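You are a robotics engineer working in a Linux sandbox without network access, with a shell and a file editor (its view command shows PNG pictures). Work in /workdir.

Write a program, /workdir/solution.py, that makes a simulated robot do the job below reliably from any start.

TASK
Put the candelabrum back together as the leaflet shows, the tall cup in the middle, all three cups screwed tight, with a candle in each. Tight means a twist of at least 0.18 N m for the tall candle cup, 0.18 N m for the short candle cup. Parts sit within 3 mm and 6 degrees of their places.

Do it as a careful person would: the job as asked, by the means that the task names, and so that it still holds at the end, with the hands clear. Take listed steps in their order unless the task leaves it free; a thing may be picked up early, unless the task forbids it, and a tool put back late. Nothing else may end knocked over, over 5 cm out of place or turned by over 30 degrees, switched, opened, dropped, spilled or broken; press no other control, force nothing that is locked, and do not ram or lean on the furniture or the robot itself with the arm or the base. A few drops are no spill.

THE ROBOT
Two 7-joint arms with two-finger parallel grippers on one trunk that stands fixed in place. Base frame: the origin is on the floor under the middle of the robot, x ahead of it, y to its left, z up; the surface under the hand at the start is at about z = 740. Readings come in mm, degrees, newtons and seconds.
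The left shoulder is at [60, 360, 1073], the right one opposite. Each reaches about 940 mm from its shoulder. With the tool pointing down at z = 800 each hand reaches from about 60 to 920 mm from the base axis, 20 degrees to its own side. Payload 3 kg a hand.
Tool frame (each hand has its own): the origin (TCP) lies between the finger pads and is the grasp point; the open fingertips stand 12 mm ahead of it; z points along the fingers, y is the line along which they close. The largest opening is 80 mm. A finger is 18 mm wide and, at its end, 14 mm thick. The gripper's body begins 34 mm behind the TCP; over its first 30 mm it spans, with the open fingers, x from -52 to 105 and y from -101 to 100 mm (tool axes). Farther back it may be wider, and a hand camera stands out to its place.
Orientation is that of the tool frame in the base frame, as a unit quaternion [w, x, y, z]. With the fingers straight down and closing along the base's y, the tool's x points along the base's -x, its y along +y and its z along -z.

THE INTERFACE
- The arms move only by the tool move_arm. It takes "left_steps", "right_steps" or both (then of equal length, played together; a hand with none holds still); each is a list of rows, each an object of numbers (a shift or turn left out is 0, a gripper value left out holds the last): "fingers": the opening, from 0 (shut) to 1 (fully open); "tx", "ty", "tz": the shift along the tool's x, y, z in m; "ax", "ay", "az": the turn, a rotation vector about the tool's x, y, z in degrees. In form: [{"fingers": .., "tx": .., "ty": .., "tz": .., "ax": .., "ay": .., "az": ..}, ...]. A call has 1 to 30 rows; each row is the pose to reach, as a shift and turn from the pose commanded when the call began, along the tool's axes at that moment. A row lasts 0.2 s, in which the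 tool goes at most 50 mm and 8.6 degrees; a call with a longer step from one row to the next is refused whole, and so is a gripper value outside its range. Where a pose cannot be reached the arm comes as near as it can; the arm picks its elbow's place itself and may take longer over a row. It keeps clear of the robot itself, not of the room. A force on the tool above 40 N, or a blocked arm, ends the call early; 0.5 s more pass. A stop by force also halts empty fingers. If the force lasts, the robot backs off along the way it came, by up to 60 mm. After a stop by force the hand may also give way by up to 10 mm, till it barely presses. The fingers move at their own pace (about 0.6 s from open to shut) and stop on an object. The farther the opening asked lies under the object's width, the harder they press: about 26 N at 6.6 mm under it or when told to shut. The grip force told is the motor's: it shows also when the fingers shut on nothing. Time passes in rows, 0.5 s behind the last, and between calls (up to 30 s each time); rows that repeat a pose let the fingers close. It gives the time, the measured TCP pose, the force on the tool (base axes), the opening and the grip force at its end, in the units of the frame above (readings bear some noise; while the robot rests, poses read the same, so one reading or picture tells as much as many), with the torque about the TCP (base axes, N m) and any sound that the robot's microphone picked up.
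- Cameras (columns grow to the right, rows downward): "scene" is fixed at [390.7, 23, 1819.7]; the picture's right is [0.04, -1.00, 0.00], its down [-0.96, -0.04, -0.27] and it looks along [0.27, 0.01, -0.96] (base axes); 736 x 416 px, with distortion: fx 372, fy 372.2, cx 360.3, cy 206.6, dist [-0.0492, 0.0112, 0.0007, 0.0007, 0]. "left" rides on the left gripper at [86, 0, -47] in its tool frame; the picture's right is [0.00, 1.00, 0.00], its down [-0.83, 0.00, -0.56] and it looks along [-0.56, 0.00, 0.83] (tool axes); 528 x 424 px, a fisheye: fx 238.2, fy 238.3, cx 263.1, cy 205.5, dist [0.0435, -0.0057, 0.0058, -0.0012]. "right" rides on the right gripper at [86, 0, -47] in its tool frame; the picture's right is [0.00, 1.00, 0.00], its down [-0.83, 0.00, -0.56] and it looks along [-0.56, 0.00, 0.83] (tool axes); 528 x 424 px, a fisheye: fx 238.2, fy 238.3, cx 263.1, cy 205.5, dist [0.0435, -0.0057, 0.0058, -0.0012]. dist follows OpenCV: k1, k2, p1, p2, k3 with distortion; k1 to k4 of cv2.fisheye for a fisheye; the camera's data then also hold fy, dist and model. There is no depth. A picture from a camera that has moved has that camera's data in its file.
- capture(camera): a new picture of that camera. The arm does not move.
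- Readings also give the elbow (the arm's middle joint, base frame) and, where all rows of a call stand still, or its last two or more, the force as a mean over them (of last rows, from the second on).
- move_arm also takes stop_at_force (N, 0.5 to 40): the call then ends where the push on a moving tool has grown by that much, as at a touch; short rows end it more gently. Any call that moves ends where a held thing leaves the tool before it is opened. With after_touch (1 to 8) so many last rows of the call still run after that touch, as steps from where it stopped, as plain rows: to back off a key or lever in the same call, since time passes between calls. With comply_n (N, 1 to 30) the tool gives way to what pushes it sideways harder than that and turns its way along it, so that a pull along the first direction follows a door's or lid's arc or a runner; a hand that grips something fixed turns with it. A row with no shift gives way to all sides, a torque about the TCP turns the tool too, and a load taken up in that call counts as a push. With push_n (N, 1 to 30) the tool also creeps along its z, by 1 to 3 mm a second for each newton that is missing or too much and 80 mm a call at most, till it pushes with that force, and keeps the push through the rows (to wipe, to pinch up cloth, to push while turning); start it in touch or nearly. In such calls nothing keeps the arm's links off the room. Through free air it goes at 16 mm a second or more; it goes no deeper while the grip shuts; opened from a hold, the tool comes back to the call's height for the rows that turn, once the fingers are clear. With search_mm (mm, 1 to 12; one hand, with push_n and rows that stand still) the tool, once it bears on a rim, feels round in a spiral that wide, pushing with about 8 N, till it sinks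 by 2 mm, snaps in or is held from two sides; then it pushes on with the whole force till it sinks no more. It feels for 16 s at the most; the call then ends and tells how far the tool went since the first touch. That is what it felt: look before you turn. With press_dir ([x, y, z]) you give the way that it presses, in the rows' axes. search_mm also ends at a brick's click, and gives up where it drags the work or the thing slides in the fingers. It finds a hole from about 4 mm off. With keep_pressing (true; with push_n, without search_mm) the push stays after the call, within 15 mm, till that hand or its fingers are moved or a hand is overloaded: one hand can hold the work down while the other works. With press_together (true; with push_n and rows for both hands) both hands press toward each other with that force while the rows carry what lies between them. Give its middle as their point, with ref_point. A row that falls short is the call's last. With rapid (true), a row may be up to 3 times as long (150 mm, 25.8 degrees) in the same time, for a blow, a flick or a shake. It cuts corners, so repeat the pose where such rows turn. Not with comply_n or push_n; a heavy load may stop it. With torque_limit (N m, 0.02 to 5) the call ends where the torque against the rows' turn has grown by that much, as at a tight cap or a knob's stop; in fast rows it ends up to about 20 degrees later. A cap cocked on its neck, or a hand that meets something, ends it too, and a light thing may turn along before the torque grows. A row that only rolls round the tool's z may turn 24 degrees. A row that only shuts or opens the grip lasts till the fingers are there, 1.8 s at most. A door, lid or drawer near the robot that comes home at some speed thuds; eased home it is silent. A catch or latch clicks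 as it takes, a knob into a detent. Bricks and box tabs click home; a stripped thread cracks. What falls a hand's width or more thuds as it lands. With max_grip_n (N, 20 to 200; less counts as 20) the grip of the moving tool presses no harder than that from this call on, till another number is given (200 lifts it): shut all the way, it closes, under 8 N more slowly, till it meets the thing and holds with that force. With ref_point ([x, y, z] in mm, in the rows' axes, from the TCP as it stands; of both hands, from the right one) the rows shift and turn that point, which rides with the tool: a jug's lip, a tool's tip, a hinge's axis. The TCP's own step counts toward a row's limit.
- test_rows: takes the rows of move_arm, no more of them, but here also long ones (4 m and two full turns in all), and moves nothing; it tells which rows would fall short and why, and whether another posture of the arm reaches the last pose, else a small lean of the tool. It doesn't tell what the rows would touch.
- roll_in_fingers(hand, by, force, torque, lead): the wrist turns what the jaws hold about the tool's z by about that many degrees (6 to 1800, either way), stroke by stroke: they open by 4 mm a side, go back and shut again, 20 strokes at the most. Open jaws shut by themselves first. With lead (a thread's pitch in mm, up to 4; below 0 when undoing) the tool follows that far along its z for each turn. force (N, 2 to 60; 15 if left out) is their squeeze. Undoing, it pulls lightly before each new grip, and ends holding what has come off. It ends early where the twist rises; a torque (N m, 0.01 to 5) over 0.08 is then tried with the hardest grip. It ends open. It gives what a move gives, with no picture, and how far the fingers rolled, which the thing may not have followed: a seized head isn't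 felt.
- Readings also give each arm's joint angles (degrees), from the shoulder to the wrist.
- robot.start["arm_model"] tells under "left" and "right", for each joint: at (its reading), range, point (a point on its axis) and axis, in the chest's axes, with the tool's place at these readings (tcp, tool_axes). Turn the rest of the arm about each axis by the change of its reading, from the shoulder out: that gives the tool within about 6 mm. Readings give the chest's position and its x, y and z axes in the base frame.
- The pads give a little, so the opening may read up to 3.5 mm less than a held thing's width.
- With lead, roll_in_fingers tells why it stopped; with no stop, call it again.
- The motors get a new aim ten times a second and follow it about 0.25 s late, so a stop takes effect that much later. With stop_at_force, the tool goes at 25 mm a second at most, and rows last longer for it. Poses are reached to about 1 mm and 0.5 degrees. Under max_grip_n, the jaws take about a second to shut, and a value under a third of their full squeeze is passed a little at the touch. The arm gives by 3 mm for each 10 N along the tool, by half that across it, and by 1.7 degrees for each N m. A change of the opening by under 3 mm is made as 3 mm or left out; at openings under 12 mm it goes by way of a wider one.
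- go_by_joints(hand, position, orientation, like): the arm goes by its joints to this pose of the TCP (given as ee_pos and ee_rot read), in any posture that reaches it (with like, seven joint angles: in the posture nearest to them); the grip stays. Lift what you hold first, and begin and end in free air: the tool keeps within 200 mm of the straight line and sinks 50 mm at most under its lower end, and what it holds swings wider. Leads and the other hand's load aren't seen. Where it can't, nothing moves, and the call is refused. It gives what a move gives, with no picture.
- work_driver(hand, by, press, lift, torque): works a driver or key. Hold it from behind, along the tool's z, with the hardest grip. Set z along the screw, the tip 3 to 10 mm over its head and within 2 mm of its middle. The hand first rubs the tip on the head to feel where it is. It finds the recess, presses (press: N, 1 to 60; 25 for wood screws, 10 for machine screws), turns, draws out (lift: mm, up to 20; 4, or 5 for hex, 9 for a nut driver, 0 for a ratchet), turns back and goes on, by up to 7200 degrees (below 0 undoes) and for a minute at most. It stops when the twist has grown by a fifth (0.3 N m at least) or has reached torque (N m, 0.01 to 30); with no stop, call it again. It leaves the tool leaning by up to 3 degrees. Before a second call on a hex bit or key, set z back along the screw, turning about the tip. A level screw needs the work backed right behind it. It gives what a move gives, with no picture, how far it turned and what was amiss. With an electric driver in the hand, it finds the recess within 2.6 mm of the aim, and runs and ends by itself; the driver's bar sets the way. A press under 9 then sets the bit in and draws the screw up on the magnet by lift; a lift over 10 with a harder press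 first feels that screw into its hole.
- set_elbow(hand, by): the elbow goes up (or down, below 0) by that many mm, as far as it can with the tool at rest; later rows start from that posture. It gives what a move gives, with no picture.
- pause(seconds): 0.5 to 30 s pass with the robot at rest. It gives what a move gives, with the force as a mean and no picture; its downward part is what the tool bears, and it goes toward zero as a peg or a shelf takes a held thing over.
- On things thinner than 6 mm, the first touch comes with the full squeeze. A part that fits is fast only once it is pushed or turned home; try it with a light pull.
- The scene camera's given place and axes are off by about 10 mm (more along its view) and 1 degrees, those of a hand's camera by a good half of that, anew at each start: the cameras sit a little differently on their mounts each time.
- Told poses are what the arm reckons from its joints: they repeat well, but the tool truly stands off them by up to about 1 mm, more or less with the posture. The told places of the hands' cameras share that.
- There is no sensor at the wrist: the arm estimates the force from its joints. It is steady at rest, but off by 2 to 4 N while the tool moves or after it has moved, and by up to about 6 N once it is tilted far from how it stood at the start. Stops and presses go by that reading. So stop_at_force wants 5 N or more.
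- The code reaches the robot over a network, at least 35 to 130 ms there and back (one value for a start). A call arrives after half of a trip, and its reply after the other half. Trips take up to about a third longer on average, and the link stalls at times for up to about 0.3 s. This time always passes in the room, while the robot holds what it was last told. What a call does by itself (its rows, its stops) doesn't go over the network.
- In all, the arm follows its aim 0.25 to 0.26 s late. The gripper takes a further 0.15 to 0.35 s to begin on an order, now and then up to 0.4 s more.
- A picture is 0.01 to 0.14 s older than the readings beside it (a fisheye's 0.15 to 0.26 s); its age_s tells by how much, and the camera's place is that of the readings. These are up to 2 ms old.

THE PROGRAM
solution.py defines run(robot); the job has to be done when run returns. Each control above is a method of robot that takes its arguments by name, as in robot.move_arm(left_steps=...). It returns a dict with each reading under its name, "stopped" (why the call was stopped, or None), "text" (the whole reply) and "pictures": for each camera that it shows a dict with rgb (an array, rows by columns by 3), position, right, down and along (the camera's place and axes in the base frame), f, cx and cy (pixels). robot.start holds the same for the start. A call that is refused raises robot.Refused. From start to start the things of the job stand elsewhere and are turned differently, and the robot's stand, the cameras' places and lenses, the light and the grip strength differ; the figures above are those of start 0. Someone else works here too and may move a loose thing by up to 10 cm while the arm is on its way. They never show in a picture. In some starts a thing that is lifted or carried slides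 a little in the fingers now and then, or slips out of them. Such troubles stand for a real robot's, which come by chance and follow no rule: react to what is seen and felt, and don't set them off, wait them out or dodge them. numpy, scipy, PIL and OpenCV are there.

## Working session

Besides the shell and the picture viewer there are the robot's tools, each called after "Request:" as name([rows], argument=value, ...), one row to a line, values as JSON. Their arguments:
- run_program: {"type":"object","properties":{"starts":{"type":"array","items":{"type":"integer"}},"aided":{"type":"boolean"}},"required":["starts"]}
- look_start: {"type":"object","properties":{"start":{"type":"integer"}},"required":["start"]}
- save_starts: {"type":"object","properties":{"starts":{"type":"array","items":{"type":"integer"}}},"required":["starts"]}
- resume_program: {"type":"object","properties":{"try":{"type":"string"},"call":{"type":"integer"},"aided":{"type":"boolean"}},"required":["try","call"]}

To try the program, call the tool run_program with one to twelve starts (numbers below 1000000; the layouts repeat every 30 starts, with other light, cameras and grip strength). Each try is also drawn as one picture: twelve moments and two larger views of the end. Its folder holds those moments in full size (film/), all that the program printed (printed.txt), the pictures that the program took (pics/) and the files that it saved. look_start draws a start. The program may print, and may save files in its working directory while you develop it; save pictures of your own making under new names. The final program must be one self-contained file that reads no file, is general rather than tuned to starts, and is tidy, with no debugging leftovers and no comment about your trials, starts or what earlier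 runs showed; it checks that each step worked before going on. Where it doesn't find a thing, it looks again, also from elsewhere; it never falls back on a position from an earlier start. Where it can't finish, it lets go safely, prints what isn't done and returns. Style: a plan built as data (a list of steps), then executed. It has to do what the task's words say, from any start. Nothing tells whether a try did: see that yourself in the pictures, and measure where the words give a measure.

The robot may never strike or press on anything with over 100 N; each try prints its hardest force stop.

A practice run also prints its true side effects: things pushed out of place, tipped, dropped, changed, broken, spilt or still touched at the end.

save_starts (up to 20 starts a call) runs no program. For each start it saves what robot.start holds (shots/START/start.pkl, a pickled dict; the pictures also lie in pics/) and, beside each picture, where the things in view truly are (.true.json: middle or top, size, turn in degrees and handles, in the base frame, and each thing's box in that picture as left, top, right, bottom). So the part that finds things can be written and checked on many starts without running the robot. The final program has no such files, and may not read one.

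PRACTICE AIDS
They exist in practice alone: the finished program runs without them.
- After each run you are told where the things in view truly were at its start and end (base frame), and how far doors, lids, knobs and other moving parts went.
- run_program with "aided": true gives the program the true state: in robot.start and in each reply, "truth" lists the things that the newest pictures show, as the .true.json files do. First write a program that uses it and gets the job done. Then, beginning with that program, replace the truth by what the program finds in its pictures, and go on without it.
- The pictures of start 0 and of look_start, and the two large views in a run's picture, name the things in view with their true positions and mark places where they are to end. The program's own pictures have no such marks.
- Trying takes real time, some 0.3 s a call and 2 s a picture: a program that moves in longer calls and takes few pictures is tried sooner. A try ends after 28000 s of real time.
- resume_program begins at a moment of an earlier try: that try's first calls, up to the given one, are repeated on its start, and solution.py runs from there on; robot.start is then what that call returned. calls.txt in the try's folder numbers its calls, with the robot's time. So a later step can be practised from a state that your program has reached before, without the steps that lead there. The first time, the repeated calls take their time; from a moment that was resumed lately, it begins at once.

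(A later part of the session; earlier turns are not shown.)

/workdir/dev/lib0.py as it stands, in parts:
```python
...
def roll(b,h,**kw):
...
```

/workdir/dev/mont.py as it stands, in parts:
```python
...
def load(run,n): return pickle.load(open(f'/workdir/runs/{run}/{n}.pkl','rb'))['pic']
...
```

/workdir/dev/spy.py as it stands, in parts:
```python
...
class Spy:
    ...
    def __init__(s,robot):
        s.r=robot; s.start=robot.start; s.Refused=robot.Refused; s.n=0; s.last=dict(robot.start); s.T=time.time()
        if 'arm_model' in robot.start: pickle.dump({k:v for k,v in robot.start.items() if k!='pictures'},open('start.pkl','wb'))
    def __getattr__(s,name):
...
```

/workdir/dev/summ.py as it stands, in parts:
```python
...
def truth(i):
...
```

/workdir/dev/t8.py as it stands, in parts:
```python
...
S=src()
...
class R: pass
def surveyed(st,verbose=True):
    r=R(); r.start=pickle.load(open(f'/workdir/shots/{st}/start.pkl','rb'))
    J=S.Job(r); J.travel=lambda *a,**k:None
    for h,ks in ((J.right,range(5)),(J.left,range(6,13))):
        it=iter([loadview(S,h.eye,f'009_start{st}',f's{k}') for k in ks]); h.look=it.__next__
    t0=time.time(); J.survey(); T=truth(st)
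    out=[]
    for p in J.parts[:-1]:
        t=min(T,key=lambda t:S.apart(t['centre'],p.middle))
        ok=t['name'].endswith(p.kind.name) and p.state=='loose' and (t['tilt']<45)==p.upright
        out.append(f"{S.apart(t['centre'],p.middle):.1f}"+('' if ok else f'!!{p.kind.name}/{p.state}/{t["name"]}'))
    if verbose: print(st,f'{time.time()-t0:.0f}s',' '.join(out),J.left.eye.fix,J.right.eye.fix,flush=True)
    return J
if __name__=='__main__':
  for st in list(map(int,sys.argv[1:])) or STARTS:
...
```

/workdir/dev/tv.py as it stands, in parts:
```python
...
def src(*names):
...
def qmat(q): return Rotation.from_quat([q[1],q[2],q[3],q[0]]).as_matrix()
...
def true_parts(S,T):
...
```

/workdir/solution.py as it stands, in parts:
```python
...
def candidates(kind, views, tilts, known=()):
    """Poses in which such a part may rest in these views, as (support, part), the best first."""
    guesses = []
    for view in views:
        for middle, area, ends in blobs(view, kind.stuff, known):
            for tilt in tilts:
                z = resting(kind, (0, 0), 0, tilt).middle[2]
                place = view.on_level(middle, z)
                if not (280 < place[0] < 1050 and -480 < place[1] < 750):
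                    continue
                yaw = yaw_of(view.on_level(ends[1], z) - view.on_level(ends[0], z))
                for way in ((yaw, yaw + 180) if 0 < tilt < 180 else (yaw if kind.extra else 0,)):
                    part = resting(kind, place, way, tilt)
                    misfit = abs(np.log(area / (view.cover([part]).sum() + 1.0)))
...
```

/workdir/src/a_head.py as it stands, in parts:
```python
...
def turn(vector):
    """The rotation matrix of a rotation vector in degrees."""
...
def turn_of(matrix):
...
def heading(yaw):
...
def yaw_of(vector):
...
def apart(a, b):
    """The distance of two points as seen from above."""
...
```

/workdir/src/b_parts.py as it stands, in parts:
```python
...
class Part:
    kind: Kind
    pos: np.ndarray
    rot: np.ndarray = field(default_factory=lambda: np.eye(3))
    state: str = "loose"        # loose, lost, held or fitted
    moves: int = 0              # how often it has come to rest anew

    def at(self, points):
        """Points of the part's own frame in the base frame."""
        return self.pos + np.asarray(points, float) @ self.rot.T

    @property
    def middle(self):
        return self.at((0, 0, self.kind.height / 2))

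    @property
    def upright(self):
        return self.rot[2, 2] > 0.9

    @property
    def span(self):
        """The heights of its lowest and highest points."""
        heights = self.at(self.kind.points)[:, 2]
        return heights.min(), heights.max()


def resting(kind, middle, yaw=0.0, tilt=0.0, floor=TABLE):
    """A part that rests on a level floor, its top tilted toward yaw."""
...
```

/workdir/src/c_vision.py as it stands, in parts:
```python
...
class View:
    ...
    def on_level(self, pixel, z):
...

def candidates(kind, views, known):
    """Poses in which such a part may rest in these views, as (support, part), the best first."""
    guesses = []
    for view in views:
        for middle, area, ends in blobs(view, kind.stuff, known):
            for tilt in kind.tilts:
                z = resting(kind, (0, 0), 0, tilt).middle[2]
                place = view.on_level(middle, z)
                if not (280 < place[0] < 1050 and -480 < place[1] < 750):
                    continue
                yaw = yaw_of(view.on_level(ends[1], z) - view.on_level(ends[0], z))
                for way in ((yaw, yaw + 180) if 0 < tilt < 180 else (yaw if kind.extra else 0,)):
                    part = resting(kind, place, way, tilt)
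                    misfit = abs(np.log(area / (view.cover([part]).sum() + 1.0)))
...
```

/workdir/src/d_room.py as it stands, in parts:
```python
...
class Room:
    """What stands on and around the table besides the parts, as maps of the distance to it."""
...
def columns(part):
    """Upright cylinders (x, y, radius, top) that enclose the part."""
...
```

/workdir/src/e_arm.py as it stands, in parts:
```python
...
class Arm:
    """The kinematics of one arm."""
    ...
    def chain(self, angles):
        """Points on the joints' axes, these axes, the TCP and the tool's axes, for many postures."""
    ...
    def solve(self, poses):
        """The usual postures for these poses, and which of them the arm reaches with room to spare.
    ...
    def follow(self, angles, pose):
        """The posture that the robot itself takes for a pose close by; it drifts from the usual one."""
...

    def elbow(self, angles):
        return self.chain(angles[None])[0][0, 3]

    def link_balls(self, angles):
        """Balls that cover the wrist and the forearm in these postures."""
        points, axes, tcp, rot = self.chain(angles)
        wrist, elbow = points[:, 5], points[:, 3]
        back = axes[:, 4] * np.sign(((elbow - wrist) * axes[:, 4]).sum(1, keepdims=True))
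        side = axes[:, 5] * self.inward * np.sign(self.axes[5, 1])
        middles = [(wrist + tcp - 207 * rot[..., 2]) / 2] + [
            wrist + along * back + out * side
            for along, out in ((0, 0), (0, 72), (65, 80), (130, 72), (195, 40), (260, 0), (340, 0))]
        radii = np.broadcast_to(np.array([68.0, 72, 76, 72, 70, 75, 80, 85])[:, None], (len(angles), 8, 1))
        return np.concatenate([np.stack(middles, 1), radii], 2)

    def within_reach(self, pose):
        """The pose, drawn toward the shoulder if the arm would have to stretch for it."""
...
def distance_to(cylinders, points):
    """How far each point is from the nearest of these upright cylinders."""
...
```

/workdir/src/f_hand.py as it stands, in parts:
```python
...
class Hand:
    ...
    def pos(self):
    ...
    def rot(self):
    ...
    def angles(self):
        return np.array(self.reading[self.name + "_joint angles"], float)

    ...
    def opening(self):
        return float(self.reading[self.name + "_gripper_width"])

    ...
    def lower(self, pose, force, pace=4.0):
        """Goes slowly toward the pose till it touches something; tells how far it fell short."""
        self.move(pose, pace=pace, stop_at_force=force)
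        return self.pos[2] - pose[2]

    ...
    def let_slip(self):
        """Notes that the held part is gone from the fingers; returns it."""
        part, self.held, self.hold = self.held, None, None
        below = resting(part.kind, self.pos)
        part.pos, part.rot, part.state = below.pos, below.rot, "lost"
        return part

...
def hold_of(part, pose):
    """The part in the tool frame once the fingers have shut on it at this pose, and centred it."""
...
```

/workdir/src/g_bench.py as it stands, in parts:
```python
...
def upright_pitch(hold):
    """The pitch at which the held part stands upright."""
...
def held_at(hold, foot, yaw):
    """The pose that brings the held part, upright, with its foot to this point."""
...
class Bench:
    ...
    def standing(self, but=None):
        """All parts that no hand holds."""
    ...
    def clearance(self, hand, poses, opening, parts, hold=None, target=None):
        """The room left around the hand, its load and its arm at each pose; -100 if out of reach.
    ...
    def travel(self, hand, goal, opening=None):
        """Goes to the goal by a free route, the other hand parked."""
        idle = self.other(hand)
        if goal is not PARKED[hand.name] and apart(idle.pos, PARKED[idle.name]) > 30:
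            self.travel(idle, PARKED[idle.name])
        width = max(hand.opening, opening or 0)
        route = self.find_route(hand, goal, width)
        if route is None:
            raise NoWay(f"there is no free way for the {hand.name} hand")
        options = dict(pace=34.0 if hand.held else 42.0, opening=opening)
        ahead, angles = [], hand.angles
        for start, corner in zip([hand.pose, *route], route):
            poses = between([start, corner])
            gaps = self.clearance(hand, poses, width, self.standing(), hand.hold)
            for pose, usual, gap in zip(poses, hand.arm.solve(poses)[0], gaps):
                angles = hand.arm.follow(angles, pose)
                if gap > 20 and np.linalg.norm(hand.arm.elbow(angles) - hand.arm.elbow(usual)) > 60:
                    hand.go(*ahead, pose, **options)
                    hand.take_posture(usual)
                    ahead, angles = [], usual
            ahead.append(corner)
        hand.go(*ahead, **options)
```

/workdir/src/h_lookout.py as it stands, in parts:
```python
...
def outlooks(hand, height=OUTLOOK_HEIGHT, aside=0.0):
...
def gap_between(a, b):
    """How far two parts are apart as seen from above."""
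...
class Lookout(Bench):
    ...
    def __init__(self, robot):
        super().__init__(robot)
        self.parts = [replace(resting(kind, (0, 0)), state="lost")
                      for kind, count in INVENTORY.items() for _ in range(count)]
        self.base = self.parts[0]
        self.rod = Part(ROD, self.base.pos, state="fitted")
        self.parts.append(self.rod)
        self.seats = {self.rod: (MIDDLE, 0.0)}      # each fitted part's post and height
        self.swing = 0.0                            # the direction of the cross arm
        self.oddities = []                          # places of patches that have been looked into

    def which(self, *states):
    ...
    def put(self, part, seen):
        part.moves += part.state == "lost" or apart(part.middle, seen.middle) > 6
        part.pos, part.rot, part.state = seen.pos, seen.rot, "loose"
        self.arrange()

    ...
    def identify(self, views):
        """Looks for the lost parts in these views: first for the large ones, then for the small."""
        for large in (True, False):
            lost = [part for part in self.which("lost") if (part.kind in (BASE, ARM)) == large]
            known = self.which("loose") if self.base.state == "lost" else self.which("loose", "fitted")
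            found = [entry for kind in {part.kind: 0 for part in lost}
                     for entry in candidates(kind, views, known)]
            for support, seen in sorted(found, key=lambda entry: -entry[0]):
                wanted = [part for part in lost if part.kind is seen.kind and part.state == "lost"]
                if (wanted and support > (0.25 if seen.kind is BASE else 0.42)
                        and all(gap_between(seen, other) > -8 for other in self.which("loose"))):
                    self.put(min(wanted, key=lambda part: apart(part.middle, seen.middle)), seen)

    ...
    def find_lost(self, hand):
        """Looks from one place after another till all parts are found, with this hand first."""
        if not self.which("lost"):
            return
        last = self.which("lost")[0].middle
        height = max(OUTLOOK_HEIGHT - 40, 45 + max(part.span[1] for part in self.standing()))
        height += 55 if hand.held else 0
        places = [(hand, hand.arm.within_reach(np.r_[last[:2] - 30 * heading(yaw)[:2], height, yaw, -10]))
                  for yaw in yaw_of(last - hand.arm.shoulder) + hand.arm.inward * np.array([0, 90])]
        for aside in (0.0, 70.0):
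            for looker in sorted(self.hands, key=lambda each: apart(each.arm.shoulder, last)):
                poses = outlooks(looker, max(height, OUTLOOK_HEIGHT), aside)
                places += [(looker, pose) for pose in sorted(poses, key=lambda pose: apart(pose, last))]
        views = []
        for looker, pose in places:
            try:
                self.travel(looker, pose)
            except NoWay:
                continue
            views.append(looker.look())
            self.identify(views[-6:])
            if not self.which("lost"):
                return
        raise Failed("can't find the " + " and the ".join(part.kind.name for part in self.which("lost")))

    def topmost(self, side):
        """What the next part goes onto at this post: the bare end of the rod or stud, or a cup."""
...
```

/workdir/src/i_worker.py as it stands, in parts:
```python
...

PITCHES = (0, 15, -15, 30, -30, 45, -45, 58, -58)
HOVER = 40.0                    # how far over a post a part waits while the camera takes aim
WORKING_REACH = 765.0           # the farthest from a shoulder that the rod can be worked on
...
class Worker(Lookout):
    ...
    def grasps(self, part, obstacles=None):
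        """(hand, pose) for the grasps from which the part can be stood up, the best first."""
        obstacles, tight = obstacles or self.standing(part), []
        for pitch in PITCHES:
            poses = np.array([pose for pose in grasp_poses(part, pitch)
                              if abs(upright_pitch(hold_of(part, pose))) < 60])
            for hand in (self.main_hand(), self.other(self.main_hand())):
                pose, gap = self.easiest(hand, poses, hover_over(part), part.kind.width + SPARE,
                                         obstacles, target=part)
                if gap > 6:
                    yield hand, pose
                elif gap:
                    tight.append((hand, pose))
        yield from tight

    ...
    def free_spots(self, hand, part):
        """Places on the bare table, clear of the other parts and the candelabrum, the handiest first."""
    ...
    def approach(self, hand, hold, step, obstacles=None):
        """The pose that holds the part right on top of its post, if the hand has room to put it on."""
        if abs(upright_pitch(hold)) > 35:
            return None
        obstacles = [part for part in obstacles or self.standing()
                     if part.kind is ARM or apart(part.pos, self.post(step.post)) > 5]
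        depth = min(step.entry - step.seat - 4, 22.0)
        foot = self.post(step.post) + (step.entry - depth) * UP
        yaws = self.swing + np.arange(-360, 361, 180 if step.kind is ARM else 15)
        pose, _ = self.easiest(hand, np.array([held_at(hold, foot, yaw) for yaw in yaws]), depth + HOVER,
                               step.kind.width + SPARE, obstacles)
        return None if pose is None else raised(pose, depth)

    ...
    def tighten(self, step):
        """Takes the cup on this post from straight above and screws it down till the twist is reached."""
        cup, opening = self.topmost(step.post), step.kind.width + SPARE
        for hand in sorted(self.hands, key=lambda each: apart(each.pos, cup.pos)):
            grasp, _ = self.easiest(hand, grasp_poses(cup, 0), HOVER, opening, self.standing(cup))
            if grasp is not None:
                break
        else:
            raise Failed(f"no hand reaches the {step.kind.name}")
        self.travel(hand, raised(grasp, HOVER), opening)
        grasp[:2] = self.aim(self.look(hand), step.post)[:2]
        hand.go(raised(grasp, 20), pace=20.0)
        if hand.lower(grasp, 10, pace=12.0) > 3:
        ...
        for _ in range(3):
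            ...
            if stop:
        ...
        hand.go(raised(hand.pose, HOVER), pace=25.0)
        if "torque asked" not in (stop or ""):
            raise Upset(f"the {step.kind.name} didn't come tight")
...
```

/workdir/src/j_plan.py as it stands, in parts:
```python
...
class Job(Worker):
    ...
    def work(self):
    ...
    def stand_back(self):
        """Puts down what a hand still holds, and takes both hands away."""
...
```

```bash
cd /workdir && python - <<'E'
s=open('src/b_parts.py').read()
s=s.replace('''    moves: int = 0              # how often it has come to rest anew
''','''    moves: int = 0              # how often it has come to rest anew
    tumbled: bool = False       # whether it may lie otherwise than it did
''')
s=s.replace('''    @property
    def upright(self):
        return self.rot[2, 2] > 0.9
''','''    @property
    def tilts(self):
        """The tilts in which it may be resting."""
        tilt = np.degrees(np.arccos(self.rot[2, 2].clip(-1, 1)))
        return self.kind.tilts if self.tumbled else [min(self.kind.tilts, key=lambda t: abs(t - tilt))]
''')
open('src/b_parts.py','w').write(s)
s=open('src/c_vision.py').read()
s=s.replace('def candidates(kind, views, known):','def candidates(kind, tilts, views, known):').replace('for tilt in kind.tilts:','for tilt in tilts:')
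open('src/c_vision.py','w').write(s)
s=open('src/h_lookout.py').read()
s=s.replace('''[replace(resting(kind, (0, 0)), state="lost")''','''[replace(resting(kind, (0, 0), tilt=kind.tilts[0]), state="lost")''')
s=s.replace('''            found = [entry for kind in {part.kind: 0 for part in lost}
                     for entry in candidates(kind, views, known)]
''','''            found = [entry for kind in dict.fromkeys(part.kind for part in lost) for entry in candidates(
                kind, {tilt for part in lost if part.kind is kind for tilt in part.tilts}, views, known)]
''')
s=s.replace('''        part.pos, part.rot, part.state = seen.pos, seen.rot, "loose"
''','''        part.pos, part.rot, part.state, part.tumbled = seen.pos, seen.rot, "loose", False
''')
s=s.replace('''            if not self.which("lost"):
                return
        raise''','''            if not self.which("lost"):
                return
            for part in self.which("lost"):
                part.tumbled |= len(views) >= 2
        raise''')
open('src/h_lookout.py','w').write(s)
s=open('src/f_hand.py').read()
s=s.replace('''        part.pos, part.rot, part.state = below.pos, below.rot, "lost"
''','''        part.pos, part.rot, part.state, part.tumbled = below.pos, below.rot, "lost", True
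''')
open('src/f_hand.py','w').write(s)
E
sed -i "s/(t\['tilt'\]<45)==p.upright/(t['tilt']<45)==(p.rot[2,2]>0.9)/" dev/t8.py
cat > dev/t9.py <<'E'
import sys; sys.path.insert(0,'/workdir/dev')
from t8 import *
for st in map(int,sys.argv[1:]):
    J=surveyed(st); T=truth(st)
    for h in J.hands:
        vs=list(dict.fromkeys(s[0] for s in h.eye.sightings))
        print(h.name,len(h.eye.sightings))
        for v in vs:
            e=[]
            for w,m,z,px in h.eye.sightings:
                if w is v:
                    P=v.on_level(px,z); t=min(T,key=lambda t:S.apart(t['centre'],P)); e.append(P[:2]-t['centre'][:2])
            e=np.array(e); print('  ',v.tool_pos.round(),len(e),e.mean(0),e.std(0))
E
python dev/t9.py 9 7 29
```

```text
9 13s 2.2 5.1 2.8 1.9 3.5 3.7 1.7 1.2 5.4 2.1 3.4 2.8 3.0 3.9 3.6 3.7 [ 4.17  1.6  -6.3   0.44 -0.81 -0.66] [-2.02 -3.96  8.71 -0.05  1.05 -1.55]
left 59
   [ 720.  318. 1031.] 9 [ 0.27 -3.63] [2.16 1.53]
   [ 740.  299. 1030.] 7 [-2.01 -2.74] [0.35 0.37]
   [ 720.  379. 1030.] 7 [-1.7  -4.19] [0.54 0.85]
   [ 519.  269. 1030.] 9 [-1.89 -1.87] [1.1  0.48]
   [ 659.  169. 1030.] 12 [-2.15 -2.23] [1.63 0.66]
   [ 440.  359. 1030.] 8 [-3.77 -4.  ] [0.94 1.74]
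   [ 500.  299. 1031.] 7 [-2.16 -1.28] [0.59 0.33]
right 46
   [ 430. -151. 1030.] 11 [-4.62  3.52] [1.9  1.49]
   [ 520. -130. 1030.] 11 [-1.69  3.99] [2.39 1.66]
   [ 721. -169. 1031.] 10 [-2.1   4.76] [3.   2.94]
   [ 700. -129. 1030.] 7 [-1.58  4.4 ] [1.19 2.08]
   [ 621.  -89. 1030.] 7 [-0.72  3.23] [2.24 1.3 ]
7 15s 0.9 1.4 4.6 4.3 1.3 2.2 2.4 0.7 2.2 2.1 0.4 1.0 0.9 1.3 0.3 2.7 [-3.87 -1.46 -3.17 -0.63  0.29 -0.35] [-1.21 -0.69 11.17 -0.22  0.2   0.22]
left 73
   [ 439.  360. 1030.] 11 [-2.48 -0.6 ] [2.83 1.17]
   [ 499.  299. 1030.] 11 [ 1.49 -2.49] [1.49 1.65]
   [ 739.  301. 1030.] 10 [-0.63 -0.43] [2.46 1.57]
   [ 720.  320. 1031.] 7 [4.78 0.35] [1.35 1.42]
   [ 719.  379. 1030.] 10 [-1.23 -1.56] [2.31 0.98]
   [ 520.  270. 1029.] 10 [ 0.8  -0.37] [1.45 1.38]
   [ 660.  170. 1029.] 14 [-0.44 -1.42] [1.89 1.49]
right 40
   [ 521. -130. 1030.] 7 [ 1.96 -0.26] [0.56 0.58]
   [ 720. -170. 1030.] 10 [-0.06 -0.72] [0.75 0.54]
   [ 701. -130. 1030.] 11 [ 0.59 -0.49] [0.73 0.63]
   [ 431. -150. 1030.] 5 [-0.42 -1.46] [0.65 0.24]
   [ 620.  -90. 1030.] 7 [ 0.66 -0.75] [0.84 0.41]
29 15s 2.0 2.9 1.6 2.1 1.6 3.2 2.3 0.5 1.4 0.6 2.1 3.7 1.8 0.9 1.9 1.2 [-5.27  9.36 12.47  0.68  0.55  0.11] [ 5.22 -0.93 -2.01  0.33  0.25 -0.45]
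left 66
   [ 500.  300. 1029.] 11 [ 0.58 -1.61] [1.19 0.5 ]
   [ 720.  320. 1029.] 10 [ 2.99 -4.87] [1.31 1.95]
   [ 719.  379. 1030.] 10 [ 1.03 -2.14] [0.46 0.41]
   [ 740.  298. 1029.] 7 [ 1.23 -1.15] [0.71 0.87]
   [ 521.  268. 1029.] 9 [ 1.34 -2.27] [0.48 0.38]
   [ 659.  169. 1030.] 12 [ 0.49 -2.35] [0.6  0.46]
   [ 439.  359. 1030.] 7 [ 1.43 -4.85] [0.83 0.91]
right 53
   [ 430. -149. 1030.] 8 [-1.03  0.62] [1.76 1.72]
   [ 520. -129. 1030.] 10 [-1.41  1.81] [1.46 1.1 ]
   [ 700. -130. 1030.] 12 [-0.76  0.68] [0.57 0.86]
   [ 720. -169. 1031.] 12 [0.7  2.94] [1.57 2.13]
   [ 620.  -90. 1031.] 11 [0.92 2.61] [1.4  2.16]
```

```bash
cd /workdir && (python dev/t8.py 1 3 7 9 11 12 & python dev/t8.py 15 16 20 25 26 29; wait) | cut -c1-150
cat > dev/fake.py <<'E'
# kinematic dry run of the planner
import sys; sys.path.insert(0,'/workdir/dev')
from tv import *
import os
S=src()
np.set_printoptions(precision=1,suppress=True)
def quat(R): return np.roll(Rotation.from_matrix(R).as_quat(),1).tolist()
class Fake:
    class Refused(Exception): pass
    def __init__(s,st):
        s.start=pickle.load(open(f'/workdir/shots/{st}/start.pkl','rb')); s.t=0; s.n=0; s.resets=0; s.worst=(99,); s.J=None
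        s.arm={h:S.Arm(h,s.start) for h in S.HANDS}; s.q={h:np.array(s.start[h+'_joint angles']) for h in S.HANDS}
        s.p={h:np.array(s.start[h+'_ee_pos']) for h in S.HANDS}; s.R={h:qmat(s.start[h+'_ee_rot']) for h in S.HANDS}; s.w={h:80. for h in S.HANDS}
    def reply(s,stop=None):
        s.n+=1; r={'stopped':stop,'t':s.t}
        for h in S.HANDS: r.update({h+'_ee_pos':s.p[h].tolist(),h+'_ee_rot':quat(s.R[h]),h+'_joint angles':s.q[h].tolist(),h+'_gripper_width':s.w[h]})
        return r
    def move_arm(s,left_steps=None,right_steps=None,**kw):
        h='left' if left_steps else 'right'; rows=left_steps or right_steps; assert len(rows)<=30
        p0,R0=s.p[h],s.R[h]; s.t+=0.5; A=s.arm[h]; hand=getattr(s.J,h)
        for r in rows:
            p=p0+R0@np.array([r.get(k,0) for k in('tx','ty','tz')])*1000; R=R0@S.turn([r.get(k,0) for k in('ax','ay','az')])
            d=np.linalg.norm(p-s.p[h]); assert d<=50 and np.linalg.norm(S.turn_of(R.T@s.R[h]))<8.6
            s.t+=max(0.2,d/25 if 'stop_at_force' in kw else 0); s.p[h],s.R[h]=p,R
            yaw=S.yaw_of(np.cross(R[:,1],S.UP)); pose=np.r_[p,yaw,np.degrees(np.arctan2(R[:,2]@S.heading(yaw),-R[2,2]))]
            s.q[h]=A.follow(A.follow(s.q[h],pose),pose)
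            lim=np.array(s.start['arm_model'][h]['range']); m=min((s.q[h]-lim[:,0]).min(),(lim[:,1]-s.q[h]).min())
            if m<0: print('   JOINT LIMIT',h,s.q[h],pose)
            if s.J.room:
                B=A.link_balls(s.q[h][None])[0]; pts,ax,_,_=A.chain(s.q[h][None]); B=np.vstack([B,[*(pts[0,3]+58*ax[0,3]),70],[*(pts[0,3]-58*ax[0,3]),70]])
                g=(np.minimum(s.J.room.distance(B[:,:3]),S.distance_to([c for q in s.J.standing() for c in S.columns(q)],B[:,:3]))-B[:,3])
                if g.min()<s.worst[0]: s.worst=(round(g.min()),int(g.argmin()),pose.round().tolist())
            if 'fingers' in r:
                s.w[h]=r['fingers']*80
                if r['fingers']==0:
                    s.t+=1; s.w[h]=min(s.J.which('loose'),key=lambda q:np.linalg.norm(q.at((0,0,q.kind.grip))-p)).kind.width
        return s.reply()
    def go_by_joints(s,hand,position,orientation,like): s.q[hand]=np.array(like); s.t+=1.5; s.resets+=1; return s.reply()
    def roll_in_fingers(s,**kw): s.t+=80; return s.reply('torque asked')
class Generic:
    wall=555.; edge=None
    def distance(s,p): return np.minimum(np.minimum(s.wall-p[...,1],0.9*(960-p[...,0]+0.42*(p[...,2]-740))),np.maximum(900-p[...,0],p[...,2]-775))
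    def lookup(s,_,p): return np.minimum(np.minimum(s.wall-p[...,1],p[...,0]-335),np.minimum(p[...,1]+290,900-p[...,0]))
S.note_sighting=lambda *a:None; S.calibrate=lambda *a:None
class Dry(S.Job):
    def survey(s):
        for h in (s.right,s.left):
            for pose in S.outlooks(h): s.travel(h,pose)
        T=s.T
        for p in s.parts[:-1]:
            t=next(t for t in T if t.kind is p.kind); T.remove(t); s.put(p,t)
        f=f'/workdir/out/room{s.st}.pkl'
        if os.path.exists(f): s.room=S.Room.__new__(S.Room); s.room.__dict__.update(pickle.load(open(f,'rb')))
        else: s.room=Generic(); s.room.wall=max(555,max(p.pos[1]+60 for p in s.parts))
    def look(s,h): s.pics+=1
    def hiding(s,*a): pass
    def refit(s,p,*a): return p,1
    def aim(s,v,side): t=s.topmost(side); return t.at((0,0,t.kind.height))
    def check_hold(s,*a): pass
    def is_seated(s,*a): return True
    def pick(s,h,p,g): s.log.append(f"{h.name[0].upper()}:{p.kind.name.split()[0][:4]}"+(f"/{g[4]:.0f}" if abs(g[4])>1 else '')); super().pick(h,p,g)
    def put_down(s,h): s.log.append('v'); super().put_down(h)
def dry(st,seed=None):
    r=Fake(st); J=r.J=Dry(r); J.T=true_parts(S,truth(st)); J.st=st; J.log=[]; J.pics=0; t0=time.time()
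    if seed is not None:
        rng=np.random.default_rng(seed*100+st)
        for p in [J.T[0],*rng.choice(J.T[1:],3,replace=False)]:
            for _ in range(50):
                q=S.replace(p,pos=p.pos+rng.uniform(40,100)*S.heading(rng.uniform(0,360)))
                if all(S.gap_between(q,o)>10 for o in J.T if o is not p) and 370<q.pos[0]<860 and -250<q.pos[1]<480: p.pos=q.pos; break
    try: J.work(); res='ok'
    except S.Failed as e: res=f'FAILED {e} at {J.to_do[0]}'
    J.stand_back()
    print(st,res,f't={r.t:.0f} calls={r.n} pics={J.pics} resets={r.resets} cpu={time.time()-t0:.0f} worst={r.worst} swing={J.swing:.0f}\n    ',' '.join(J.log),flush=True)
if __name__=='__main__':
    seed=int(os.environ['SEED']) if 'SEED' in os.environ else None
    for st in map(int,sys.argv[1:]): dry(st,seed)
E
export OMP_NUM_THREADS=1; (python dev/fake.py 0 1 & python dev/fake.py 25 9; wait)
```

```text
1 14s 0.9 1.1 0.7 1.8 1.1 1.8 1.1 0.3 0.8 370.1!!drip pan/lost/drip pan 0.5 1.1 0.7 1.7 0.5 1.4 [-2.56  0.6  -8.63 -0.03 -0.19  0.06] [-5.18  0.19  0.
15 14s 0.7 0.8 0.5 0.6 0.8 0.9 1.2 1.1 0.6 1.0 0.3 0.6 0.3 0.2 1.2 0.3 [-12.89  -2.71   2.14   0.18  -0.09  -0.49] [-2.59 -9.81  6.6   0.15 -0.05  0.2
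3 11s 0.4 1.1 0.8 0.3 1.1 0.5 0.3 0.5 3.6 1.2 1.3 1.0 1.3 0.7 1.0 1.5 [-1.29 -0.58 -1.83  0.12 -0.19  0.5 ] [  1.46  -3.97 -11.26  -0.25  -0.32  -0.27
16 13s 0.7 1.3 0.3 1.0 0.9 0.5 0.9 1.0 0.4 0.3 0.7 0.2 0.7 0.4 0.3 0.6 [ 2.54  4.03 10.76 -0.25  0.28 -0.25] [ 4.59  2.3  14.24 -0.38  0.1  -0.21]
7 15s 0.9 1.4 4.6 4.3 1.3 2.2 2.4 0.7 2.2 2.1 0.4 1.0 0.9 1.3 0.3 2.7 [-3.87 -1.46 -3.17 -0.63  0.29 -0.35] [-1.21 -0.69 11.17 -0.22  0.2   0.22]
20 15s 1.6 0.7 1.2 1.8 0.7 1.1 1.1 1.2 3.0 2.0 0.9 0.4 1.5 0.4 4.8 1.3 [-1.92  8.01  0.02 -0.24 -0.32 -0.3 ] [-2.8  -2.62  4.69 -0.6  -0.49 -0.54]
9 14s 2.2 5.1 2.8 1.9 3.5 3.7 1.7 1.2 5.4 2.1 3.4 2.8 3.0 3.9 3.6 3.7 [ 4.17  1.6  -6.3   0.44 -0.81 -0.66] [-2.02 -3.96  8.71 -0.05  1.05 -1.55]
25 16s 1.3 2.3 2.3 2.1 1.6 1.5 1.7 1.2 1.4 0.7 1.0 1.1 1.3 0.5 1.1 0.8 [  1.57  -8.04 -10.76   0.14   0.29   0.25] [ 1.54  5.06  2.14 -0.11 -0.08 -0.4
26 12s 1.4 2.7 1.6 1.4 0.7 2.8 2.5 2.0 0.6 1.3 2.9 0.4 0.7 1.5 1.4 1.2 [ 6.23  4.6   1.32 -0.18 -0.18  0.69] [-9.88 -0.15  5.77  0.13  0.12  0.  ]
11 17s 0.4 0.7 1.3 1.0 1.2 495.6!!cross arm/lost/drip pan 2.2 1.6 3.0 1.7 1.3 1.2 1.0 1.2 0.9 1.2 [ 3.81 -3.18  3.01 -0.11 -0.37  0.18] [ -1.62  -2.27
29 15s 2.0 2.9 1.6 2.1 1.6 3.2 2.3 0.5 1.4 0.6 2.1 3.7 1.8 0.9 1.9 1.2 [-5.27  9.36 12.47  0.68  0.55  0.11] [ 5.22 -0.93 -2.01  0.33  0.25 -0.45]
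12 15s 2.0 0.5 1.9 1.3 0.9 1.1 1.3 2.0 2.6 1.0 3.4 0.7 0.6 1.4 1.1 0.2 [ 5.61 -1.48 -1.93  0.24  0.47 -0.03] [-4.37  0.76  2.79 -0.1  -0.1  -0.4 ]
0 FAILED no hand can get at the part at put the tall candle cup (middle) t=202 calls=94 pics=28 resets=3 cpu=8 worst=(-7, 8, [433.0, 300.0, 968.0, 45.0, 0.0]) swing=-114
     L:bell L:flut L:ruby L:bead L:cros L:spoo/15 L:drip
25 FAILED no hand can get at the part at put the tall candle cup (middle) t=209 calls=99 pics=30 resets=2 cpu=9 worst=(16, 8, [772.0, 353.0, 972.0, -106.0, -0.0]) swing=-108
     L:marb/15 L:bell L:flut/30 L:ruby L:bead L:cros L:spoo L:drip
1 FAILED no hand can get at the part at put the tall candle cup (middle) t=192 calls=89 pics=27 resets=2 cpu=9 worst=(-15, 8, [388.0, 441.0, 976.0, -45.0, 0.0]) swing=-99
     L:bell L:flut L:ruby L:bead L:cros/-30 L:spoo L:drip
9 FAILED no hand can get at the part at put the tall candle cup (middle) t=190 calls=88 pics=28 resets=1 cpu=12 worst=(19, 1, [433.0, 80.0, 754.0, 30.0, 0.0]) swing=-132
     L:bell L:flut/15 L:ruby/15 L:bead L:cros L:spoo L:drip
```

```bash
cd /workdir && cat > /tmp/a.py <<'E'
import sys; sys.path.insert(0,'/workdir/dev')
from fake import *
r=Fake(0); A=r.arm['left']
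for z in (760,970):
  print('z',z)
  for x in (360,450,600,800):
    row=[]
    for y in (0,150,300,400,500,600):
        q,ok=A.solve(np.array([[x,y,z,-30,0.]])); pts,ax,_,_=A.chain(q)
        row.append(f"{pts[0,3,1]+58*abs(ax[0,3,1]):4.0f}{' ' if ok[0] else 'x'}")
    print(x,*row)
r=Fake(0); J=r.J=Dry(r); J.T=true_parts(S,truth(0)); J.st=0; J.log=[]; J.pics=0; J.survey()
p=[p for p in J.parts if p.kind is S.TALL_CUP][0]
print(p.pos,p.rot)
for h,g in J.grasps(p):
    hold=S.hold_of(p,g); print(h.name,g,S.upright_pitch(hold))
    for spot in list(J.free_spots(h,p))[:3]:
        P=np.array([S.held_at(hold,spot,y) for y in S.YAWS])
        print('   ',spot,J.clearance(h,P,46,J.standing(p),hold=hold).round())
E
python /tmp/a.py
```

```text
z 760
360  234   305   385   435x  427   442 
450  243   315   389   415   428   439 
600  253   322   391   414   425   435 
800  269x  328   392   413   427   442 
z 970
360  356   435   440   442   460   465 
450  330   397   420   432   447   455 
600  297   361   405   422   435   443 
800  269x  336   396   416   430   443 
[679.2 210.6 752. ] [[ 0.1 -0.4  0.9]
 [ 0.   0.9  0.4]
 [-1.   0.   0.1]]
left [712.9 224.2 759.2  22.  -30. ] 55.000000000000014
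    [420.   0. 740.] [ -31.  -31.  -31.  -31.  -31.  -31.  -31.  -31.  -31.  -34. -100. -100.
 -100. -100. -100. -100. -100. -100. -100. -100. -100. -100. -100. -100.
 -100. -100. -100. -100. -100. -100. -100. -100. -100. -100. -100. -100.
 -100.]
    [660. 300. 740.] [-100. -100. -100. -100. -100. -100. -100. -100.  -31.  -31.  -31.  -31.
 -100. -100. -100. -100. -100. -100. -100. -100. -100. -100. -100. -100.
 -100. -100. -100. -100. -100. -100. -100. -100. -100. -100. -100. -100.
 -100.]
    [440. -60. 740.] [ -31.  -31.  -31.  -31.  -31.  -31.  -31.  -31.  -31.  -31. -100. -100.
 -100. -100. -100. -100. -100. -100. -100. -100. -100. -100. -100. -100.
 -100. -100. -100. -100. -100. -100. -100. -100. -100. -100. -100. -100.
 -100.]
```

```bash
cd /workdir && python - <<'E'
s=open('src/e_arm.py').read()
a=s.index('    def elbow('); b=s.index('    def link_balls')
s=s[:a]+'''    def has_drifted(self, angles, usual):
        """Whether the elbow is far from its usual place, or sticks out to the side more than usual."""
        now, meant = self.chain(np.array([angles, usual]))[0][:, 3] - self.shoulder
        return np.linalg.norm(now - meant) > 70 or -self.inward * now[1] > max(48, 12 - self.inward * meant[1])

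'''+s[b:]
s=s.replace('''"""Balls that cover the wrist and the forearm in these postures."""''','''"""Balls that cover the wrist, the forearm and the elbow in these postures."""''')
s=s.replace('''(260, 0), (340, 0))]
        radii = np.broadcast_to(np.array([68.0, 72, 76, 72, 70, 75, 80, 85])[:, None], (len(angles), 8, 1))
        return np.concatenate([np.stack(middles, 1), radii], 2)
''','''(260, 0), (340, 0))]
        middles += [elbow + 58 * axes[:, 3], elbow - 58 * axes[:, 3]]
        radii = np.tile([68.0, 72, 76, 72, 70, 75, 80, 85, 62, 62], (len(angles), 1))
        return np.dstack([np.stack(middles, 1), radii])
''')
open('src/e_arm.py','w').write(s)
s=open('src/g_bench.py').read()
s=s.replace('''if gap > 20 and np.linalg.norm(hand.arm.elbow(angles) - hand.arm.elbow(usual)) > 60:''','''if gap > 15 and hand.arm.has_drifted(angles, usual):''')
open('src/g_bench.py','w').write(s)
s=open('src/i_worker.py').read()
s=s.replace('''PITCHES = (0, 15, -15, 30, -30, 45, -45, 58, -58)
''','''PITCHES = (0, 12, -12, 24, -24, -35, -47)       # of grasps on parts that stand
TIPPING_PITCHES = (24, -49, 19, 28, -45, -53)   # and on parts that lie
''')
s=s.replace("for pitch in PITCHES:","for pitch in PITCHES if part.rot[2, 2] > 0.9 else TIPPING_PITCHES:")
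s=s.replace("abs(upright_pitch(hold_of(part, pose))) < 60]","abs(upright_pitch(hold_of(part, pose))) < 72]")
s=s.replace("if gap > 6:\n                    yield","if gap > 5:\n                    yield")
s=s.replace('''            if gap > 6:
                there''','''            if gap > 3:
                there''')
s=s.replace("abs(upright_pitch(hold)) > 35:","abs(upright_pitch(hold)) > 30:")
open('src/i_worker.py','w').write(s)
E
sed -i 's/; B=np.vstack(\[B,\[\*(pts\[0,3\]+58\*ax\[0,3\]),70\],\[\*(pts\[0,3\]-58\*ax\[0,3\]),70\]\])//' dev/fake.py
export OMP_NUM_THREADS=1; (python dev/fake.py $(seq 0 2 28) > /tmp/a.txt & python dev/fake.py $(seq 1 2 29) > /tmp/b.txt; wait); cat /tmp/a.txt /tmp/b.txt
```

```text
0 ok t=657 calls=214 pics=69 resets=7 cpu=16 worst=(13, 2, [641.0, 26.0, 754.0, 60.0, 0.0]) swing=-114
     L:bell L:flut L:ruby L:bead L:cros L:spoo/12 L:drip L:tall/24 v L:tall R:drip L:drip/12 L:shor L:shor L:cand L:cand R:cand/24
2 FAILED it went wrong too often at put the cross arm (middle) t=324 calls=202 pics=58 resets=2 cpu=56 worst=(12, 1, [782.0, 119.0, 754.0, -75.0, 0.0]) swing=-89
     L:bell L:flut L:ruby L:bead/-24 L:drip v L:drip v L:drip v L:drip v L:drip v L:drip v L:drip v L:drip v L:drip v L:drip v L:drip v L:drip v L:drip v L:drip v
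4 FAILED no hand can get at the part at put the cross arm (middle) t=137 calls=61 pics=15 resets=3 cpu=15 worst=(-2, 0, [397.0, 498.0, 995.0, 75.0, -0.0]) swing=-88
     L:bell L:flut L:ruby L:bead
6 FAILED no hand can get at the part at put the cross arm (middle) t=135 calls=60 pics=16 resets=2 cpu=18 worst=(11, 2, [692.0, 327.0, 757.0, -120.0, -0.0]) swing=-149
     L:bell L:flut/12 L:ruby L:bead/12
8 FAILED no hand can get at the part at put the cross arm (middle) t=136 calls=60 pics=16 resets=2 cpu=24 worst=(20, 8, [445.0, 285.0, 976.0, 60.0, -0.0]) swing=-96
     L:bell L:flut L:ruby L:bead
Trying again: there is no free way for the right hand.
Trying again: there is no free way for the right hand.
Trying again: there is no free way for the right hand.
Trying again: there is no free way for the right hand.
Trying again: there is no free way for the right hand.
Trying again: there is no free way for the right hand.
Trying again: there is no free way for the right hand.
Trying again: there is no free way for the right hand.
Trying again: there is no free way for the right hand.
Trying again: there is no free way for the right hand.
Trying again: there is no free way for the right hand.
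Trying again: there is no free way for the right hand.
Trying again: there is no free way for the right hand.
Trying again: there is no free way for the right hand.
10 FAILED it went wrong too often at put the tall candle cup (middle) t=205 calls=96 pics=28 resets=4 cpu=26 worst=(28, 2, [754.0, 120.0, 755.0, -180.0, 12.0]) swing=-57
     L:bell L:flut L:ruby L:bead L:cros L:spoo/-12 L:drip/12 R:tall/24 R:tall/24 R:tall/24 R:tall/24 R:tall/24 R:tall/24 R:tall/24 R:tall/24 R:tall/24 R:tall/24 R:tall/24 R:tall/24 R:tall/24 R:tall/24
12 ok t=633 calls=205 pics=69 resets=6 cpu=20 worst=(22, 8, [426.0, 318.0, 959.0, 9.0, 0.0]) swing=-82
     L:bell L:flut L:ruby L:bead L:cros L:spoo L:drip R:tall/-49 v L:tall L:drip L:drip L:shor/12 L:shor L:cand L:cand L:cand
14 ok t=652 calls=211 pics=69 resets=7 cpu=20 worst=(6, 2, [796.0, 156.0, 794.0, -60.0, 0.0]) swing=-92
     L:bell L:flut L:ruby L:bead L:cros L:spoo/12 L:drip R:tall/-49 v L:tall L:drip L:drip L:shor L:shor L:cand R:cand/24 L:cand
16 ok t=611 calls=200 pics=69 resets=4 cpu=23 worst=(15, 0, [567.0, 488.0, 995.0, 75.0, -0.0]) swing=-151
     L:bell L:flut L:ruby L:bead/12 L:cros L:spoo L:drip L:tall/24 v L:tall L:drip L:drip L:shor L:shor L:cand L:cand/12 L:cand
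18 FAILED no hand can get at the part at put the cross arm (middle) t=135 calls=60 pics=16 resets=2 cpu=15 worst=(22, 8, [476.0, 385.0, 962.0, 60.0, -0.0]) swing=-91
     L:bell L:flut L:ruby L:bead
20 FAILED it went wrong too often at put the tall candle cup (middle) t=387 calls=235 pics=69 resets=5 cpu=16 worst=(31, 3, [814.0, 499.0, 754.0, 10.0, 0.0]) swing=-91
     L:bell L:flut L:ruby/24 L:bead L:cros L:spoo L:drip L:shor v L:shor v L:shor v L:shor v L:shor v L:shor v L:shor v L:shor v L:shor v L:shor v L:shor v L:shor v L:shor v L:shor v
22 FAILED no hand can get at the part at put the cross arm (middle) t=134 calls=58 pics=16 resets=1 cpu=17 worst=(13, 2, [744.0, 366.0, 755.0, -60.0, 12.0]) swing=-116
     L:bell/12 L:flut L:ruby L:bead/12
24 ok t=654 calls=220 pics=75 resets=3 cpu=15 worst=(19, 0, [608.0, 498.0, 976.0, 75.0, -0.0]) swing=-91
     L:bell L:flut/12 L:ruby L:bead L:cros L:spoo L:drip/12 L:shor v L:cand v L:tall/24 v L:tall L:drip L:drip L:shor L:shor L:cand/-12 L:cand L:cand
26 FAILED it went wrong too often at put the cross arm (middle) t=342 calls=215 pics=58 resets=9 cpu=18 worst=(20, 8, [405.0, 420.0, 1100.0, 15.0, -0.0]) swing=-90
     L:bell/12 L:flut L:ruby L:bead L:spoo v L:cand v L:spoo v L:spoo v L:spoo v L:spoo v L:spoo v L:spoo v L:spoo v L:spoo v L:spoo v L:spoo v L:spoo v L:spoo v
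28 FAILED no hand can get at the part at put the cross arm (middle) t=131 calls=60 pics=16 resets=2 cpu=17 worst=(12, 2, [612.0, 399.0, 754.0, -60.0, 0.0]) swing=-100
     L:bell L:flut L:ruby L:bead
1 ok t=633 calls=202 pics=68 resets=4 cpu=17 worst=(6, 3, [740.0, 453.0, 756.0, -164.0, -24.0]) swing=-99
     L:bell L:flut L:ruby L:bead L:cros/-24 L:spoo L:drip L:tall/24 v L:tall L:drip L:drip L:shor L:shor L:cand/12 L:cand R:cand/24
3 FAILED it went wrong too often at put the beaded collar (middle) t=355 calls=197 pics=54 resets=4 cpu=18 worst=(-2, 2, [719.0, 388.0, 754.0, 45.0, 0.0]) swing=0
     L:bell L:flut/24 L:ruby L:tall/24 v L:cand v L:cros v L:drip v L:shor v R:cand/24 v L:drip v L:shor v L:shor v L:shor v L:shor v L:shor v L:shor v L:shor v
5 FAILED no hand can get at the part at put the tall candle cup (middle) t=192 calls=92 pics=28 resets=3 cpu=10 worst=(4, 2, [561.0, 415.0, 757.0, 60.0, 0.0]) swing=-114
     L:bell L:flut/12 L:ruby L:bead L:cros L:spoo L:drip
7 FAILED it went wrong too often at put the beaded collar (middle) t=348 calls=198 pics=54 resets=6 cpu=18 worst=(14, 2, [751.0, 398.0, 754.0, -60.0, 0.0]) swing=0
     L:bell L:flut/24 L:ruby L:cros/12 v L:shor v L:shor v L:cand v L:drip v L:spoo v L:drip v L:shor v L:shor v L:shor v L:shor v L:shor v L:shor v L:shor v
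9 ok t=626 calls=201 pics=69 resets=4 cpu=19 worst=(10, 2, [540.0, 440.0, 779.0, 15.0, -0.0]) swing=-117
     L:bell L:flut/12 L:ruby/12 L:bead L:cros L:spoo/12 L:drip L:tall/24 v L:tall L:drip L:drip L:shor L:shor L:cand/12 L:cand R:cand/24
11 FAILED no hand can get at the part at put the cross arm (middle) t=159 calls=71 pics=19 resets=2 cpu=12 worst=(23, 2, [906.0, 394.0, 756.0, -150.0, -24.0]) swing=-103
     L:bell L:flut L:ruby L:bead L:spoo/-24 v
13 ok t=672 calls=221 pics=72 resets=7 cpu=18 worst=(17, 1, [504.0, 382.0, 992.0, 30.0, -61.0]) swing=-106
     L:bell L:flut L:ruby L:bead L:cros L:spoo L:drip L:tall/24 v L:tall L:drip L:drip L:shor R:shor R:cand R:cand/24 R:cand/-47 v L:cand
15 FAILED no hand can get at the part at put the cross arm (middle) t=136 calls=60 pics=16 resets=2 cpu=10 worst=(23, 0, [689.0, 487.0, 995.0, 75.0, -0.0]) swing=-120
     L:bell L:flut L:ruby L:bead
17 ok t=672 calls=221 pics=75 resets=2 cpu=18 worst=(15, 1, [771.0, 169.0, 754.0, 45.0, -0.0]) swing=-107
     L:bell L:flut L:ruby L:bead L:cros L:spoo/12 L:drip L:drip v L:cand v L:tall/24 v L:tall L:drip L:drip L:shor R:shor/12 L:cand L:cand L:cand
19 FAILED no hand can get at the part at put the cross arm (middle) t=136 calls=61 pics=15 resets=3 cpu=16 worst=(4, 0, [401.0, 520.0, 972.0, 75.0, -0.0]) swing=-107
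     L:bell L:flut L:ruby L:bead
Trying again: there is no free way for the left hand.
Trying again: there is no free way for the left hand.
Trying again: there is no free way for the left hand.
Trying again: there is no free way for the left hand.
Trying again: there is no free way for the left hand.
Trying again: there is no free way for the left hand.
Trying again: there is no free way for the left hand.
Trying again: there is no free way for the left hand.
Trying again: there is no free way for the left hand.
Trying again: there is no free way for the left hand.
Trying again: there is no free way for the left hand.
Trying again: there is no free way for the left hand.
Trying again: there is no free way for the left hand.
Trying again: there is no free way for the left hand.
21 FAILED it went wrong too often at put the ruby glass ball (middle) t=139 calls=74 pics=22 resets=5 cpu=12 worst=(49, 8, [359.0, 439.0, 1100.0, 61.0, -0.0]) swing=0
     L:bell L:flut/12 L:ruby L:ruby L:ruby L:ruby L:ruby L:ruby L:ruby L:ruby L:ruby L:ruby L:ruby L:ruby L:ruby L:ruby
23 FAILED no hand can get at the part at put the cross arm (middle) t=133 calls=60 pics=16 resets=2 cpu=13 worst=(17, 1, [766.0, 232.0, 754.0, -30.0, 0.0]) swing=-104
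     L:bell L:flut L:ruby L:bead
25 ok t=647 calls=213 pics=71 resets=5 cpu=17 worst=(27, 8, [771.0, 380.0, 972.0, -105.0, 0.0]) swing=-108
     L:marb/12 L:bell L:flut/24 L:ruby L:bead L:cros L:spoo L:drip L:tall/24 v L:tall L:drip L:drip L:shor R:shor/12 L:cand L:cand L:cand/12
27 ok t=676 calls=226 pics=72 resets=9 cpu=18 worst=(16, 3, [521.0, 22.0, 791.0, 60.0, -35.0]) swing=-115
     L:bell L:flut L:ruby L:bead L:cros L:spoo/12 L:drip R:tall/24 v L:tall L:drip L:drip L:shor L:shor L:cand/12 L:cand R:cand/-35 v L:cand
29 FAILED no hand can get at the part at put the cross arm (middle) t=130 calls=58 pics=16 resets=1 cpu=15 worst=(31, 2, [746.0, 209.0, 755.0, -105.0, 12.0]) swing=-110
     L:bell/12 L:flut L:ruby L:bead
```

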